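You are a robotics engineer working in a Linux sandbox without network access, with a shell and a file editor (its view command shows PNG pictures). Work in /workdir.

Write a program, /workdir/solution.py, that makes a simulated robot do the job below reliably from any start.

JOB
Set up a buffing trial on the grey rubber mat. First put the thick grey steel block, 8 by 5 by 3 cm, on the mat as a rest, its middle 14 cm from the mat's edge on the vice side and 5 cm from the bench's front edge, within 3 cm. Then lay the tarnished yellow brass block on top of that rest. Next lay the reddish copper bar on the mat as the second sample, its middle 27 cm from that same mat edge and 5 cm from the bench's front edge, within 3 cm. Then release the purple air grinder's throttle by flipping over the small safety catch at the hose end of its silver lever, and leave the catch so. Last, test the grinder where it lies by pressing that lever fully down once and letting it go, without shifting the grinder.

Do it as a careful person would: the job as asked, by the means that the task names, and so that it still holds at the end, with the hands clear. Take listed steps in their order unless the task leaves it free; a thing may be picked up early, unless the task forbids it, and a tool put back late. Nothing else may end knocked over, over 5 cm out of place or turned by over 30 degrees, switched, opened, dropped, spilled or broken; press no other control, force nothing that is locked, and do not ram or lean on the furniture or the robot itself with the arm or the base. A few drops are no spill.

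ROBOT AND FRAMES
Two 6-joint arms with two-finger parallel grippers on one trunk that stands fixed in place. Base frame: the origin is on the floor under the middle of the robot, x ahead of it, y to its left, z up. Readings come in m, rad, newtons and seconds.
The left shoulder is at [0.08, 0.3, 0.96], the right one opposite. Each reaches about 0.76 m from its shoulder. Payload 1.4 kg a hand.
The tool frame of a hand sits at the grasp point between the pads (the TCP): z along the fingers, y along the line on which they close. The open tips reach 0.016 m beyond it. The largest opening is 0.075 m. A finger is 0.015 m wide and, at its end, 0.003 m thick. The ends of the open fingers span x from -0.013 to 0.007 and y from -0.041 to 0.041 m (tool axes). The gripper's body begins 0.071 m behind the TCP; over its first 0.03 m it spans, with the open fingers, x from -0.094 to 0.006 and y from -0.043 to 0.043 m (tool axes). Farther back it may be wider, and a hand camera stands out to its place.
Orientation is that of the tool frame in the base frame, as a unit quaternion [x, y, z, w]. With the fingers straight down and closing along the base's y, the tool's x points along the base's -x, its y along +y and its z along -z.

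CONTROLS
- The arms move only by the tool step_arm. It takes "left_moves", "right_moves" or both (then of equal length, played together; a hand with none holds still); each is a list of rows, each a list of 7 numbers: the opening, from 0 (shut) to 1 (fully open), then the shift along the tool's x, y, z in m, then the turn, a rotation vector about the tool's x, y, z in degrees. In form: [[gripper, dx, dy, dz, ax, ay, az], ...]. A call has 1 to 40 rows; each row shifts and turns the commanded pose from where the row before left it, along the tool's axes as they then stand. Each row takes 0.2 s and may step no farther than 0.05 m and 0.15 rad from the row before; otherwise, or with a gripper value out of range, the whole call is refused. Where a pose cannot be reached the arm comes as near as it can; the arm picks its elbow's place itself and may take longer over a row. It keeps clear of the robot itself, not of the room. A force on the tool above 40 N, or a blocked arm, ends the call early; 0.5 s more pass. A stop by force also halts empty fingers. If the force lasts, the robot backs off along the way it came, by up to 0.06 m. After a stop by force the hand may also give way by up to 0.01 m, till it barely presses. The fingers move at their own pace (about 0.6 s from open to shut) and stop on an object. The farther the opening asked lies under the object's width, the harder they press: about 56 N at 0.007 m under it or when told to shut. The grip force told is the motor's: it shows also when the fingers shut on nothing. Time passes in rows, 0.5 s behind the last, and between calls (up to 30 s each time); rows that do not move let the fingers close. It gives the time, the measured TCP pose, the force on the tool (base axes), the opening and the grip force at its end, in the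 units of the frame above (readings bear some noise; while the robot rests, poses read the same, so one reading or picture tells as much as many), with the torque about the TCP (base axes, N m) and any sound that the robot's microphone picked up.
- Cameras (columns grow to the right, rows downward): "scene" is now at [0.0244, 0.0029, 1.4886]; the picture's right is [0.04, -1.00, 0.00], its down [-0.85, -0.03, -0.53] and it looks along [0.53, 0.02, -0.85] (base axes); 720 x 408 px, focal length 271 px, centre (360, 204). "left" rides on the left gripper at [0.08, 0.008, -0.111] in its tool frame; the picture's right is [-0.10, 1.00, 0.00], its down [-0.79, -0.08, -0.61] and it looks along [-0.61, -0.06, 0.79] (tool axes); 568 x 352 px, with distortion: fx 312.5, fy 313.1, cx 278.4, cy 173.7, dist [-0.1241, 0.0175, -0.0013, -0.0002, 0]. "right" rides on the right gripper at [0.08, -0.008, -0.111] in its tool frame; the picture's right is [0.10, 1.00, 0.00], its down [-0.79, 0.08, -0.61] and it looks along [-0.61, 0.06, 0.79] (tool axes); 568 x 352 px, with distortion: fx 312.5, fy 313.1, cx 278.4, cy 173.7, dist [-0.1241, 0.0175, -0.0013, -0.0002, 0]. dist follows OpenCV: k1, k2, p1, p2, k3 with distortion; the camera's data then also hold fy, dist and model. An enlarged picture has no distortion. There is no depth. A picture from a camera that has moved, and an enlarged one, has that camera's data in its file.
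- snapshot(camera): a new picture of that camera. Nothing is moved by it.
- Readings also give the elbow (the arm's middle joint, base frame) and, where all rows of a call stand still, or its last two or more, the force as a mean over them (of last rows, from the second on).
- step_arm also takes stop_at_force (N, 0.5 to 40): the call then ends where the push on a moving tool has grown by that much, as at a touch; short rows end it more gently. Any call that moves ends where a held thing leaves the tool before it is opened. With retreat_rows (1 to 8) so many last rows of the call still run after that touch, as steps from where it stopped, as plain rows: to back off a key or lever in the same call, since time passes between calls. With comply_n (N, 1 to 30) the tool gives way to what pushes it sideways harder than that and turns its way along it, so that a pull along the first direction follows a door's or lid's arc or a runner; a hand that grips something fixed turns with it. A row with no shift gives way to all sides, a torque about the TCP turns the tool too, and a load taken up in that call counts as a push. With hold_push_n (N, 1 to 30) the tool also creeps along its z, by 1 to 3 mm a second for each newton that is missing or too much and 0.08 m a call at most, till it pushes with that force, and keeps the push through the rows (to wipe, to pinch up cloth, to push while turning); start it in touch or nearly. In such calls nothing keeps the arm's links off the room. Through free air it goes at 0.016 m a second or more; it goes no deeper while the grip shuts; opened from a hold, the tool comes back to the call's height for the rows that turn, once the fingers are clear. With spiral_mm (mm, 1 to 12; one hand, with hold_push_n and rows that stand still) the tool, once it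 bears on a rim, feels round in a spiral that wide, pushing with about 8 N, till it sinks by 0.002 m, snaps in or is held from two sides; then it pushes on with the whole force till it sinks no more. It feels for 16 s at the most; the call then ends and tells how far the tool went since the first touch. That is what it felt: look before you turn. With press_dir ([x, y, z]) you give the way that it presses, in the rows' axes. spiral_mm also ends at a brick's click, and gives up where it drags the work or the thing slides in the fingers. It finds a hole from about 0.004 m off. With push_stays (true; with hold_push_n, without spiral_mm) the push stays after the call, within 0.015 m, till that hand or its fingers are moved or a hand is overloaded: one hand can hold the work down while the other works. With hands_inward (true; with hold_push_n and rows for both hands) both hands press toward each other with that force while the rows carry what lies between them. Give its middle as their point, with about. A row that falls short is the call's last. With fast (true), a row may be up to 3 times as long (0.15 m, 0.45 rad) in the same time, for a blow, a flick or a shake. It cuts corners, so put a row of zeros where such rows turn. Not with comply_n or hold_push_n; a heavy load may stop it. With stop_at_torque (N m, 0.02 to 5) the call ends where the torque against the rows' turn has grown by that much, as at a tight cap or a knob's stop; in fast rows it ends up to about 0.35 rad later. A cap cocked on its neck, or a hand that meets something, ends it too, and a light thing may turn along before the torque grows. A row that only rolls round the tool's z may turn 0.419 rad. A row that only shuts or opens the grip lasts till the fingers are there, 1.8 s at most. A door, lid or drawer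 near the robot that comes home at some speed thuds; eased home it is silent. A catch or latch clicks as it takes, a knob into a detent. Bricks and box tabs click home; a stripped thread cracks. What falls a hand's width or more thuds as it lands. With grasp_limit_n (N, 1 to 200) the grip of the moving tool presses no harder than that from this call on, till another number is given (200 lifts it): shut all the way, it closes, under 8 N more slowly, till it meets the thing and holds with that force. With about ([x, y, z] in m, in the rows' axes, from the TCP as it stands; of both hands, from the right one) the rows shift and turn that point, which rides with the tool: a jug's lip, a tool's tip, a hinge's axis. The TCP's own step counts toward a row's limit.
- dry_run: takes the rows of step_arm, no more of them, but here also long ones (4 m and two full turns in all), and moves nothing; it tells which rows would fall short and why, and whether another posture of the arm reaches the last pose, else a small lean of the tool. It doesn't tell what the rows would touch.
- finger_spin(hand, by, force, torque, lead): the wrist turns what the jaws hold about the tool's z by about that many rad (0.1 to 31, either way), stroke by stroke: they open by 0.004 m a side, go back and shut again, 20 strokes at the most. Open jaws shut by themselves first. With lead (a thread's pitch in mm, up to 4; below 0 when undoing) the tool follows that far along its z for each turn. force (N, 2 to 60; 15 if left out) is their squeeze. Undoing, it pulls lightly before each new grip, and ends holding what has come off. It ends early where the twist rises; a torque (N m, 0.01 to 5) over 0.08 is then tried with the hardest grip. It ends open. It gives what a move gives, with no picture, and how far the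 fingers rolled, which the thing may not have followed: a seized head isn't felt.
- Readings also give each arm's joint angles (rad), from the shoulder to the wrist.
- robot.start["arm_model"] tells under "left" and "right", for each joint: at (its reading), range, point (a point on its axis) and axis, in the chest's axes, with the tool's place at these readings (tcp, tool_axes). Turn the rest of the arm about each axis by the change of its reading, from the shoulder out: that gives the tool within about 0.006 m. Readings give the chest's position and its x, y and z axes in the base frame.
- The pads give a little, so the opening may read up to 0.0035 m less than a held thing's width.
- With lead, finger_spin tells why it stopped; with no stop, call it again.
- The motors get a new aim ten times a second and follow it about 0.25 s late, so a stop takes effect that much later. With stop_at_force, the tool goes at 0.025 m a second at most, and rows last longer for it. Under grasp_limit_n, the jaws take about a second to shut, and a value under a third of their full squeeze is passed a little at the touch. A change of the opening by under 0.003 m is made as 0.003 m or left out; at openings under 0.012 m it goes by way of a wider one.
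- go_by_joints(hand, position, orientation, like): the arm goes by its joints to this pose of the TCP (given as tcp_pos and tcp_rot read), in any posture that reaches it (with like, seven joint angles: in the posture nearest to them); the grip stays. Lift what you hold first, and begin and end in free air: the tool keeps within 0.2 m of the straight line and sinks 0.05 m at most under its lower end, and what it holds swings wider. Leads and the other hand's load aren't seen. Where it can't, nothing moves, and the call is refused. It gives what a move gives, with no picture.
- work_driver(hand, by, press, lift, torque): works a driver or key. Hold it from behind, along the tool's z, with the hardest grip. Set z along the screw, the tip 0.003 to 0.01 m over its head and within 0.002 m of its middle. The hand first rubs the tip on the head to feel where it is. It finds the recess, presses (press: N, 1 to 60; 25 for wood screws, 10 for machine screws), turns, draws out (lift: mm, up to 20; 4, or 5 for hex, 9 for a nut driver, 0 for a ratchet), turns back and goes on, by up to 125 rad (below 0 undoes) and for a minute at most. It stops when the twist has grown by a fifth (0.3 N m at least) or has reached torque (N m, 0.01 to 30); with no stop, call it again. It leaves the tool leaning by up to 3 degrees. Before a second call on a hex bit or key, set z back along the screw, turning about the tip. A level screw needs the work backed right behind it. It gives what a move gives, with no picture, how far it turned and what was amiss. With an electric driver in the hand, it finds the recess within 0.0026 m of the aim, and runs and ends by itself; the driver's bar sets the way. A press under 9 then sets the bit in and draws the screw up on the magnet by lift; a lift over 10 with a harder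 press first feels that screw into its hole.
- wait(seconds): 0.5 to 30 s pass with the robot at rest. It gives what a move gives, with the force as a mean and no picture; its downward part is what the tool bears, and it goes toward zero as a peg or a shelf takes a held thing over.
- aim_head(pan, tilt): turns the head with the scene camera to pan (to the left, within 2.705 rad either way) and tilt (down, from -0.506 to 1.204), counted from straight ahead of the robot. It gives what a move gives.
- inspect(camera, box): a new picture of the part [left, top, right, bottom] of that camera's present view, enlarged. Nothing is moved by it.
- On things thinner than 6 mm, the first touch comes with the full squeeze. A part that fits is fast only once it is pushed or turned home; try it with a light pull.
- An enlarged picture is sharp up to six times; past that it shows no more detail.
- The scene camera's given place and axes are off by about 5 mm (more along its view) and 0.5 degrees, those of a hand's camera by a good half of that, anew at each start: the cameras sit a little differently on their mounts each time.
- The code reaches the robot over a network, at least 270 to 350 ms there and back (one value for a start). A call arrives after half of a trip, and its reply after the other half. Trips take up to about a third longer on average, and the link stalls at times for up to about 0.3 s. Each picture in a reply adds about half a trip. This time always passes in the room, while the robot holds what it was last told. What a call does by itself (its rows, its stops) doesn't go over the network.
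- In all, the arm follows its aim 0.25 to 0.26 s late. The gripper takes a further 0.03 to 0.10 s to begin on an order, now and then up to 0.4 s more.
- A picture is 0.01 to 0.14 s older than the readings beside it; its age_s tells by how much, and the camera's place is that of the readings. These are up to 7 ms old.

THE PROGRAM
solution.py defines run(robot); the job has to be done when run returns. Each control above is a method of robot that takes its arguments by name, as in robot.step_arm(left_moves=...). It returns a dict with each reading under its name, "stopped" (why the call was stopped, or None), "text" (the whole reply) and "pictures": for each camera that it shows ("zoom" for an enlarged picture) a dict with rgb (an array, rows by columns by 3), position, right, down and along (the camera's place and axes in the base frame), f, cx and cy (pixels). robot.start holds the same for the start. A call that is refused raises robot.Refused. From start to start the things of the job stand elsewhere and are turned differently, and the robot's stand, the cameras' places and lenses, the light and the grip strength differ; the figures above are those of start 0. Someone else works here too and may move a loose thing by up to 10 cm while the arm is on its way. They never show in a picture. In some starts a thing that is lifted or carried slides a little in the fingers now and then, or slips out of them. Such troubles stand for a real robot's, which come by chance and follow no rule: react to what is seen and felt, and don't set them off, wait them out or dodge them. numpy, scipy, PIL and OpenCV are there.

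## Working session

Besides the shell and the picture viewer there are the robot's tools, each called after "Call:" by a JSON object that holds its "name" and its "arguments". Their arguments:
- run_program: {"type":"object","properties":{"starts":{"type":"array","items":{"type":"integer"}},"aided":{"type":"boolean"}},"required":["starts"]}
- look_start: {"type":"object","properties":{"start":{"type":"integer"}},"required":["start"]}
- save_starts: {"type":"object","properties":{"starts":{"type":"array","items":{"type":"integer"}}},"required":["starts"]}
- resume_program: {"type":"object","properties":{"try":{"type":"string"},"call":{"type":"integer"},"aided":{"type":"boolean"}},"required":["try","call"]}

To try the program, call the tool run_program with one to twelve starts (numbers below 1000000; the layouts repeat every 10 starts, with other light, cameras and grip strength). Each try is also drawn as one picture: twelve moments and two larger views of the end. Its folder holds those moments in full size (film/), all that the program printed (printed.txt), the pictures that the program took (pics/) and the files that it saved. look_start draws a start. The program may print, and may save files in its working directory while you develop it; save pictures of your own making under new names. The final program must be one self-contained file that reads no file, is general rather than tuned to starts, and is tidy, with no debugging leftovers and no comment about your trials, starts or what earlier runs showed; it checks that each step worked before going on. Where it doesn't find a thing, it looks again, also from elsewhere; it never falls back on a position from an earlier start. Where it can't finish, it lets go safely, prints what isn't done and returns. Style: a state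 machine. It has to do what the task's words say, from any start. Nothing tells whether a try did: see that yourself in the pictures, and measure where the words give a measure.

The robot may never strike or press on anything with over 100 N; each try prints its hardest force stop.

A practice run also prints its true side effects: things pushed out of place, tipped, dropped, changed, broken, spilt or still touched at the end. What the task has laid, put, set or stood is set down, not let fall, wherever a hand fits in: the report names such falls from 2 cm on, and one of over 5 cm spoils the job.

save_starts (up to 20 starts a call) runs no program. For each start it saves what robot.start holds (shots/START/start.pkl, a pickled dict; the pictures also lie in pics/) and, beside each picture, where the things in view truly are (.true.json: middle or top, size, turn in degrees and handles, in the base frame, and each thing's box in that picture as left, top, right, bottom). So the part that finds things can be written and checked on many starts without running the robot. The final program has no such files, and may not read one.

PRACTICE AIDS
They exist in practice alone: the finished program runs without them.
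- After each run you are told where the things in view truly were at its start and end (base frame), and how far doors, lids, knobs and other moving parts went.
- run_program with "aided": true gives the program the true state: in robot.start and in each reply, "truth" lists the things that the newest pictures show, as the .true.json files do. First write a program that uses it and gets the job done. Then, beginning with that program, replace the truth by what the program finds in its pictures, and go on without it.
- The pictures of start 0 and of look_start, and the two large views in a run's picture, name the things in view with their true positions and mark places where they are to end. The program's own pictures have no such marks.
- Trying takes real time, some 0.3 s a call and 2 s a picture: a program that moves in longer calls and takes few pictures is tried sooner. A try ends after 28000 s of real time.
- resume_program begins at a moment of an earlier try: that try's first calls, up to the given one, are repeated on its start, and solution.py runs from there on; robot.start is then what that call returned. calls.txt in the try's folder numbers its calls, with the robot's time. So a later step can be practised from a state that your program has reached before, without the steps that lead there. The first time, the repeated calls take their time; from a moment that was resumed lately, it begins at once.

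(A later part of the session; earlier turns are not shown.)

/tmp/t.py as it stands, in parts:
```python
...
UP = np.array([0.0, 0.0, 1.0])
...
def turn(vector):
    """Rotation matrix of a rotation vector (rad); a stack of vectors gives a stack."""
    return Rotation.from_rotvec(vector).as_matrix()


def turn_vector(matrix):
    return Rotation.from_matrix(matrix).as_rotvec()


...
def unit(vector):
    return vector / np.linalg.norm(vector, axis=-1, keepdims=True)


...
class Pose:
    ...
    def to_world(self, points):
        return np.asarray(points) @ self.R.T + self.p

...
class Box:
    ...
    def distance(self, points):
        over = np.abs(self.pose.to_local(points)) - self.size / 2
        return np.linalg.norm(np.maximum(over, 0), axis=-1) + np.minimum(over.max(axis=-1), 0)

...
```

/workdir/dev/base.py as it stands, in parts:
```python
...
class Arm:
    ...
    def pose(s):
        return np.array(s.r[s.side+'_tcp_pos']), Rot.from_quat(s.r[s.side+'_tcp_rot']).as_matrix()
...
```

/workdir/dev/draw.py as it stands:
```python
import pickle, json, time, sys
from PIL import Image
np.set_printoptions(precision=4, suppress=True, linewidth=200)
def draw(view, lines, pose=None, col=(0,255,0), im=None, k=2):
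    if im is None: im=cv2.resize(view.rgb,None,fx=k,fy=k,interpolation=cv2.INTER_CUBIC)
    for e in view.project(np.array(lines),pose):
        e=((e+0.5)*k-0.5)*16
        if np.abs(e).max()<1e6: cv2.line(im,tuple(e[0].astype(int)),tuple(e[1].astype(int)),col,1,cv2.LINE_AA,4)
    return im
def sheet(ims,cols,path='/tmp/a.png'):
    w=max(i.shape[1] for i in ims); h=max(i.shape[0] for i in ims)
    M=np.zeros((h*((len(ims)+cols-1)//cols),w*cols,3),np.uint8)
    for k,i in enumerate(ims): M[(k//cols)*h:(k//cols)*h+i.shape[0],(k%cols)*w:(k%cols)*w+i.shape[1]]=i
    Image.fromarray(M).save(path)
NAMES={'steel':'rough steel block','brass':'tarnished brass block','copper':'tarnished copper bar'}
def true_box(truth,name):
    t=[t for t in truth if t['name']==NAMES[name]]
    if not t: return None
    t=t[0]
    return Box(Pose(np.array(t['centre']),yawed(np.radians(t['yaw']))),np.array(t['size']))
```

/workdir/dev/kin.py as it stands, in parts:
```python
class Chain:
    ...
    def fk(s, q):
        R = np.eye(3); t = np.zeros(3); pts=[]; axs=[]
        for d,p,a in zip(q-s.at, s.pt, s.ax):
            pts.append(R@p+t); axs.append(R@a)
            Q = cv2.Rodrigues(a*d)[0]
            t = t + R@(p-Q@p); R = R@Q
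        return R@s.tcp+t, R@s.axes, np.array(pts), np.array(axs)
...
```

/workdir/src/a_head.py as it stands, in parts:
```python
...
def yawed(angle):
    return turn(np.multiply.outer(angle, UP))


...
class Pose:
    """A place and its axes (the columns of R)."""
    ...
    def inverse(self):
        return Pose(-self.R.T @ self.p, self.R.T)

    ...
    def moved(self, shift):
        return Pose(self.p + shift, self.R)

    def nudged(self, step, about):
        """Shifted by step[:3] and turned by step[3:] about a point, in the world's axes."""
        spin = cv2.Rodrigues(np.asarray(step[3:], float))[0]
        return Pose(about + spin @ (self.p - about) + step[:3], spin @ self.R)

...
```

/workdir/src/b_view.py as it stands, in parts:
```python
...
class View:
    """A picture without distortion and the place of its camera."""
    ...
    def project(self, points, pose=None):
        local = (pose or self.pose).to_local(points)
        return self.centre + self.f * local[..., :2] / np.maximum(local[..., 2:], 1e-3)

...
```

View /tmp/a.png

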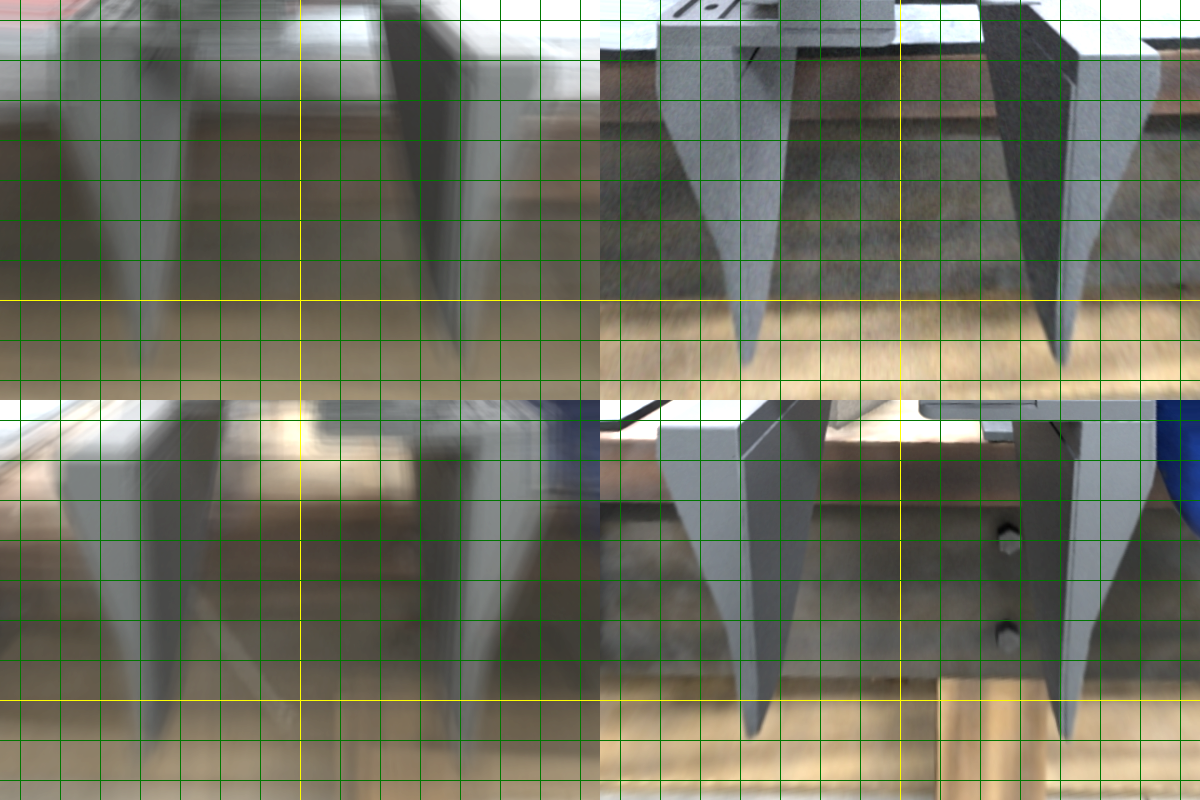

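```bash
cd /workdir && cat > src/d_body.py <<'EOF'

# ---------------------------------------------------------------- the robot's body

FULL_OPENING = 0.075
TIP = np.array([0.005, 0.0, 0.013])  # the fingers' lowest corner, in the tool frame
# Slices through a finger: z, the x of its slanted edge, its thickness.
FINGER = np.array([[0.013, -0.004, 0.003], [0.002, -0.012, 0.005], [-0.012, -0.024, 0.007],
                   [-0.024, -0.037, 0.012], [-0.036, -0.052, 0.017], [-0.046, -0.070, 0.021],
                   [-0.054, -0.094, 0.024], [-0.071, -0.094, 0.024]])


def aimed(heading, tilt, lean=0.0):
    """Tool axes for fingers that point down, tilted forward along the heading, leaning sideways."""
    heading, tilt, lean = np.broadcast_arrays(heading, tilt, lean)
    angles = np.stack([heading, lean, np.pi - tilt], axis=-1)
    return Rotation.from_euler("ZXY", angles.reshape(-1, 3)).as_matrix().reshape(heading.shape + (3, 3))


def hand_balls(opening):
    """Balls (x, y, z, radius) that cover the hand, in the tool frame."""
    balls = []
    for z, far, thick in FINGER:
        for x in np.linspace(0.006, far, 2 + int((0.006 - far) / 0.016)):
            for side in (-1, 1):
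                balls += [(x, side * (opening / 2 + out), z, 0.0) for out in (0.0, thick)]
    for x, y in itertools.product(np.linspace(-0.094, 0.006, 6), np.linspace(-0.044, 0.044, 5)):
        balls += [(x, y, -0.072, 0.0), (x, y, -0.1, 0.0)]
    balls += [(-0.044, 0, z, 0.032) for z in (-0.12, -0.145)]
    balls += [(x, 0, -0.167, 0.04) for x in (-0.044, -0.09)]
    balls += [(x, 0, -0.128, 0.007) for x in (0.0, 0.02, 0.04, 0.06)]
    balls.append((0.083, 0, -0.128, 0.014))
    return np.array(balls)


def box_balls(box):
    """Points on a box's edges and faces, in the form of hand_balls."""
    steps = [np.linspace(-s / 2, s / 2, 2 + int(s / 0.018)) for s in box.size]
    points = box.pose.to_world(list(itertools.product(*steps)))
    return np.column_stack([points, np.zeros(len(points))])


class Linkage:
    """Closed-form postures of one arm."""

    def __init__(self, model, chest):
        points, axes = np.array(model["point"]) + chest, np.array(model["axis"])
        self.limits = np.array(model["range"])[[1, 3, 4, 5, 6]]
        self.base = np.array([*points[0, :2], points[1, 2]])
        self.offset = np.linalg.norm(points[1] - self.base)
        self.upper, self.fore = np.linalg.norm(np.diff(points[2:5], axis=0), axis=1)
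        along = np.linalg.lstsq(np.column_stack([axes[5], -axes[6]]), points[6] - points[5], rcond=None)[0]
        wrist = points[5] + along[0] * axes[5]
        self.link = np.linalg.norm(wrist - points[4])
        self.wrist = np.array(model["tool_axes"]) @ (wrist - model["tcp"] - chest)
        bend = np.arccos(unit(points[3] - points[2]) @ unit(points[4] - points[3]))
        self.crook = model["at"][3] - bend

    def solve(self, p, R):
        """For stacks of tool poses: the spare reach (m, below 0 out of reach), and forearm balls."""
        wrist = p + R @ self.wrist
        out = unit((wrist - self.base) * (1, 1, 0))
        across = np.cross(UP, out)
        fingers = R[..., 2]
        aside = (fingers * across).sum(axis=-1)
        flat = unit(fingers - aside[..., None] * across)
        joint = wrist - self.link * flat
        radial = ((joint - self.base) * out).sum(axis=-1) - self.offset
        rise = joint[..., 2] - self.base[2]
        span = np.hypot(radial, rise)
        cosine = (span ** 2 - self.upper ** 2 - self.fore ** 2) / (2 * self.upper * self.fore)
        bend = np.arccos(np.clip(cosine, -1, 1))
        shoulder = np.arctan2(radial, rise) - np.arctan2(self.fore * np.sin(bend),
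                                                         self.upper + self.fore * np.cos(bend))
        pitch = np.arctan2((flat * out).sum(axis=-1), flat[..., 2]) % (2 * np.pi)
        level = np.cross(across, flat)
        roll = np.arctan2((R[..., 1] * level).sum(axis=-1), (R[..., 0] * level).sum(axis=-1))
        angles = np.stack([shoulder, bend + self.crook, pitch - shoulder - bend - self.crook,
                           np.pi / 2 + np.arcsin(aside), roll], axis=-1)
        room = np.minimum(angles - self.limits[:, 0], self.limits[:, 1] - angles).min(axis=-1)
        spare = np.minimum.reduce([self.upper + self.fore - span, 0.15 * room, radial - 0.16])
        elbow = self.base + (self.offset + self.upper * np.sin(shoulder))[..., None] * out \
            + (self.upper * np.cos(shoulder))[..., None] * UP
        return spare, np.stack([joint + share * (elbow - joint) for share in (0, 0.2, 0.4, 0.6)], axis=-2)


def clearance(boxes, p, R, balls, forearm=None, doubt=0.0):
    """For stacks of tool poses, the least gap between the balls and the boxes. A doubt about the
    tool's orientation (rad) takes off more of it the farther a ball is from the fingertips."""
    points = p[:, None] + balls[:, :3] @ R.transpose(0, 2, 1)
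    radii = balls[:, 3] + doubt * np.linalg.norm(balls[:, :3], axis=1)
    if forearm is not None:
        points = np.concatenate([points, forearm], axis=1)
        radii = np.r_[radii, [0.045] * forearm.shape[1]]
    gap = np.full(len(p), 0.06)
    for box in boxes:
        near = np.flatnonzero(box.distance(p) < 0.4)
        if len(near):
            gap[near] = np.minimum(gap[near], (box.distance(points[near]) - radii).min(axis=1))
    return gap


def between(a, b, step=0.012, swing=0.07):
    """Evenly spaced poses from a (left out) to b, as stacks of places and axes."""
    spin = turn_vector(b.R @ a.R.T)
    count = int(np.ceil(max(np.linalg.norm(b.p - a.p) / step, np.linalg.norm(spin) / swing, 1)))
    shares = np.arange(1, count + 1)[:, None] / count
    return a.p + shares * (b.p - a.p), turn(shares * spin) @ a.R


def cheapest_route(nodes, costs, passable):
    """The cheapest way from nodes[0] to nodes[1]; legs are only tested once they are wanted."""
    costs, tested = costs.copy(), set()
    for _ in range(600):
        total, before = dijkstra(costs, indices=0, return_predecessors=True)
        if not np.isfinite(total[1]):
            return None
        order = [1]
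        while order[0] != 0:
            order.insert(0, before[order[0]])
        for leg in zip(order, order[1:]):
            if leg not in tested and not passable(nodes[leg[0]], nodes[leg[1]]):
                costs[leg] = costs[leg[::-1]] = np.inf
                break
            tested.add(leg)
        else:
            return [nodes[k] for k in order[1:]]
    return None

EOF
cat src/a_head.py src/b_view.py src/d_body.py dev/draw.py dev/kin.py | sed 's/ Rot\./ Rotation./' > /tmp/t.py; cat >> /tmp/t.py <<'EOF'
s=pickle.load(open('shots/5/start.pkl','rb'))
rng=np.random.default_rng(0)
for side in ['left','right']:
    C=Chain(s['arm_model'][side],np.array([0,0,0.96])); K=Linkage(s['arm_model'][side],np.array([0,0,0.96]))
    print(K.__dict__)
    for i in range(4):
        q=np.array([0,0.8,1.2,0.5,1.57,0])+rng.normal(size=6)*[.5,.3,.3,.4,.5,1]
        p,R,pts,_=C.fk(q); sp,fa=K.solve(p[None],R[None])
        print(q,sp,(0.15*np.minimum(q-C.lim[:,0],C.lim[:,1]-q).min()).round(3),np.linalg.norm(fa[0,0]-pts[3]).round(4))
print(aimed(0.3,0.5).round(3), len(hand_balls(0.05)))
for t in [20,30,40,45,50,55]:
    x=np.arange(0.3,0.9,0.002); p=np.stack([x,x*0-0.3,x*0+0.903],1); sp,_=K.solve(p,aimed(x*0,np.radians(t))); print(t,(x[sp>0.006].max()-0.06).round(3),end='; ')
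EOF
python3 /tmp/t.py
```

```text
{'limits': array([[-1.5359,  2.0595],
       [ 0.0349,  3.0543],
       [-1.5359,  1.5359],
       [ 0.0349,  3.1067],
       [-2.0595,  2.0595]]), 'base': array([0.06, 0.3 , 0.96]), 'offset': np.float64(0.020041955992367636), 'upper': np.float64(0.26397003617835113), 'fore': np.float64(0.25228588941912705), 'link': np.float64(0.07401056267240486), 'wrist': array([-0.044 ,  0.    , -0.1663]), 'crook': np.float64(0.2400341031430988)}
[0.0629 0.7604 1.3921 0.542  1.3022 0.3616] [0.0833] 0.149 0.0
[ 0.652   1.0841  0.9889 -0.0062  1.2584  0.0413] [0.0357] 0.143 0.0
[-1.1625  0.7344  0.8262  0.2071  1.2979 -0.3163] [0.022] 0.119 0.0
[0.2058 1.1128 1.1614 1.0466 1.2374 0.3515] [0.0538] 0.073 0.0
{'limits': array([[-1.5359,  2.0595],
       [ 0.0349,  3.0543],
       [-1.5359,  1.5359],
       [ 0.0349,  3.1067],
       [-2.0595,  2.0595]]), 'base': array([ 0.06, -0.3 ,  0.96]), 'offset': np.float64(0.020000249998437525), 'upper': np.float64(0.26394794941427374), 'fore': np.float64(0.25224166983272206), 'link': np.float64(0.0740467632292155), 'wrist': array([-0.044 , -0.    , -0.1663]), 'crook': np.float64(0.2404540697906794)}
[0.4517 0.8282 0.977  0.1313 1.3411 0.2202] [0.0346] 0.141 0.0
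[-0.5048  0.7372  1.1522  0.7163  1.6773  0.3554] [0.0527] 0.123 0.0001
[-0.3269  0.7611  1.4352  1.0974  0.9405  1.5139] [0.0658] 0.066 0.0001
[0.6729 1.0344 1.2793 0.3744 2.299  1.9603] [0.0149] 0.015 0.0001
[[-0.838 -0.296  0.458]
 [-0.259  0.955  0.142]
 [-0.479  0.    -0.878]] 225
20 0.536; 30 0.58; 40 0.626; 45 0.648; 50 0.668; 55 0.688; 
```

```bash
cd /workdir && cat > src/e_arm.py <<'EOF'

# ---------------------------------------------------------------- moving an arm

class Setback(Exception):
    """A step did not go as planned; the state machine looks again and retries."""


class Arm:
    """One arm. Its methods take true poses; `error` is how far these lie from the readings."""

    def __init__(self, robot, side):
        self.robot, self.side = robot, side
        self.linkage = Linkage(robot.start["arm_model"][side], np.array(robot.start["chest position"]))
        self.error = np.zeros(6)
        self.mount = np.zeros(3)
        self.matched = False
        self.take(robot.start)
        self.command = self.reading
        self.opening = self.width

    def take(self, reply):
        def of(key):
            return np.array(reply[f"{self.side}_{key}"], float)
        self.reading = Pose(of("tcp_pos"), Rotation.from_quat(of("tcp_rot")).as_matrix())
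        self.width, self.force = float(of("width")), of("ft_force")
        self.reply = reply

    @property
    def pose(self):
        return self.reading.nudged(self.error, self.reading.p)

    def as_read(self, p, R):
        return p - self.error[:3], turn(-self.error[3:]) @ R

    def solve(self, p, R):
        return self.linkage.solve(*self.as_read(p, R))

    def play(self, commands, **options):
        """Sends commanded poses as rows. True if they were all carried out."""
        rows, last = [], self.command
        for command in commands:
            step = last.inverse() @ command
            rows.append([self.opening / FULL_OPENING, *step.p.tolist(), *np.degrees(turn_vector(step.R)).tolist()])
            last = command
        for first in range(0, len(rows), 40):
            reply = self.robot.step_arm(**{f"{self.side}_moves": rows[first:first + 40]}, **options)
            self.take(reply)
            self.command = commands[min(first + 40, len(rows)) - 1]
            DEBUG(self, reply)
            if reply["stopped"] or np.linalg.norm(self.command.p - self.reading.p) > 0.04:
                self.command = self.reading
                return False
        return True

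    def follow(self, route, step=0.025, **options):
        """Moves through true poses, easing in and out of each leg."""
        commands, last = [], self.command
        for pose in route:
            goal = Pose(*self.as_read(pose.p, pose.R))
            spin = turn_vector(goal.R @ last.R.T)
            size = max(np.linalg.norm(goal.p - last.p) / step, np.linalg.norm(spin) / min(0.12, 5 * step))
            paces = np.ones(max(1, int(np.ceil(size + 0.8 * (size > 1)))))
            paces[[0, -1]] = 0.6 if len(paces) > 2 else 1
            for share in np.cumsum(paces) / paces.sum():
                commands.append(Pose(last.p + share * (goal.p - last.p), turn(share * spin) @ last.R))
            last = goal
        return self.play(commands, **options)

    def settle(self, goal, within=0.0015, tries=3):
        """Works off what the soft joints leave between the hand and the goal."""
        for _ in range(tries):
            miss, twist = goal.p - self.pose.p, turn_vector(goal.R @ self.pose.R.T)
            if np.linalg.norm(miss) < within and np.linalg.norm(twist) < 0.02:
                return
            step = np.r_[np.clip(0.8 * miss, -0.012, 0.012), np.clip(0.8 * twist, -0.05, 0.05)]
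            if not self.play([self.command.nudged(step, self.command.p)]):
                raise Setback(f"the {self.side} hand met something")

    def shift(self, by, step=0.008, **options):
        """Moves the command straight on from where it stands."""
        count = max(1, int(np.ceil(np.linalg.norm(by) / step)))
        return self.play([self.command.moved(by * k / count) for k in range(1, count + 1)], **options)

    def set_opening(self, opening, **options):
        self.opening = float(np.clip(opening, 0, FULL_OPENING))
        return self.play([self.command], **options)

    def parked(self, swing=1.0):
        """A pose drawn back from the bench and swung outward, out of the head camera's way."""
        heading = swing * np.radians(55) * np.sign(self.linkage.base[1])
        place = self.linkage.base + yawed(heading) @ (0.21, 0, 0.10)
        return Pose(place, aimed(heading, np.radians(20)))

    def withdraw(self):
        """The first move, before anything is known: straight back from the bench, up, then aside."""
        here, ahead = self.pose, self.parked(0.0)
        if here.p[2] < ahead.p[2] - 0.04:
            self.set_opening(0.03)
            back = Pose(np.array([ahead.p[0], *here.p[1:]]), here.R)
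            route = [back, Pose(np.array([*back.p[:2], ahead.p[2]]), ahead.R)]
        else:
            route = []
        if not self.follow(route + [self.parked(0.5), self.parked()][not route:]):
            raise Setback(f"the {self.side} arm could not draw back")

EOF
cat > dev/dbg.py <<'EOF'

import pickle as _pk
np.set_printoptions(precision=4, suppress=True, linewidth=200)
LOG=[]
def keep(tag, r):
    LOG.append((tag, r)); return r
def DEBUG(arm, r):
    import sys
    fr=sys._getframe(2); names=[]
    while fr and len(names)<3: names.append(fr.f_code.co_name); fr=fr.f_back
    txt=[l for l in r['text'].split('\n') if not l.startswith(('left_','right_','clock','chest','head','left joints','right joints','pictures'))]
    print(f"  t{r['clock']:6.1f} {arm.side[0]} {'<'.join(names)} p", arm.pose.p, 'lag', ((arm.reading.p-arm.command.p)*1000).round(1), np.degrees(turn_vector(arm.reading.R@arm.command.R.T)).round(1), 'F', arm.force, 'w', arm.width, r[arm.side+'_finger_force'], r['stopped'] or '', *txt)
def dump():
    _pk.dump(LOG, open('log.pkl','wb'))
EOF
cat src/a_head.py src/b_view.py src/d_body.py src/e_arm.py dev/dbg.py > solution.py; cat >> solution.py <<'EOF'
def run(robot):
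    keep('start',robot.start)
    L,R=Arm(robot,'left'),Arm(robot,'right')
    L.withdraw(); R.withdraw()
    robot.aim_head(pan=0.0,tilt=0.85)
    r=keep('scene',robot.snapshot(camera='scene')); v=View(r['pictures']['scene'])
    m=[t for t in r['truth'] if t['name']=='rubber bench mat' and 'centre' in t][0]['centre']
    c=np.array([m[0]-0.231,m[1]+0.359,0.88])
    def zoom(pts,tag):
        px=v.project(pts); lo,hi=px.min(0),px.max(0); mid=(lo+hi)/2; half=max((hi-lo)[0]/2,(hi-lo)[1]/2*720/408,60)*np.array([1,408/720])
        return keep(tag,robot.inspect(camera='scene',box=[int(x) for x in (*(mid-half),*(mid+half))]))
    zoom(c+np.array([[-0.03,-0.36,0],[-0.03,0.38,0],[0.3,0,0]]),'over')
    zoom(c+np.array([[0.15,-0.2,0.03],[0.15,0.05,0.03]]),'grinder')
    dump()
EOF
```

```text
(no output)
```

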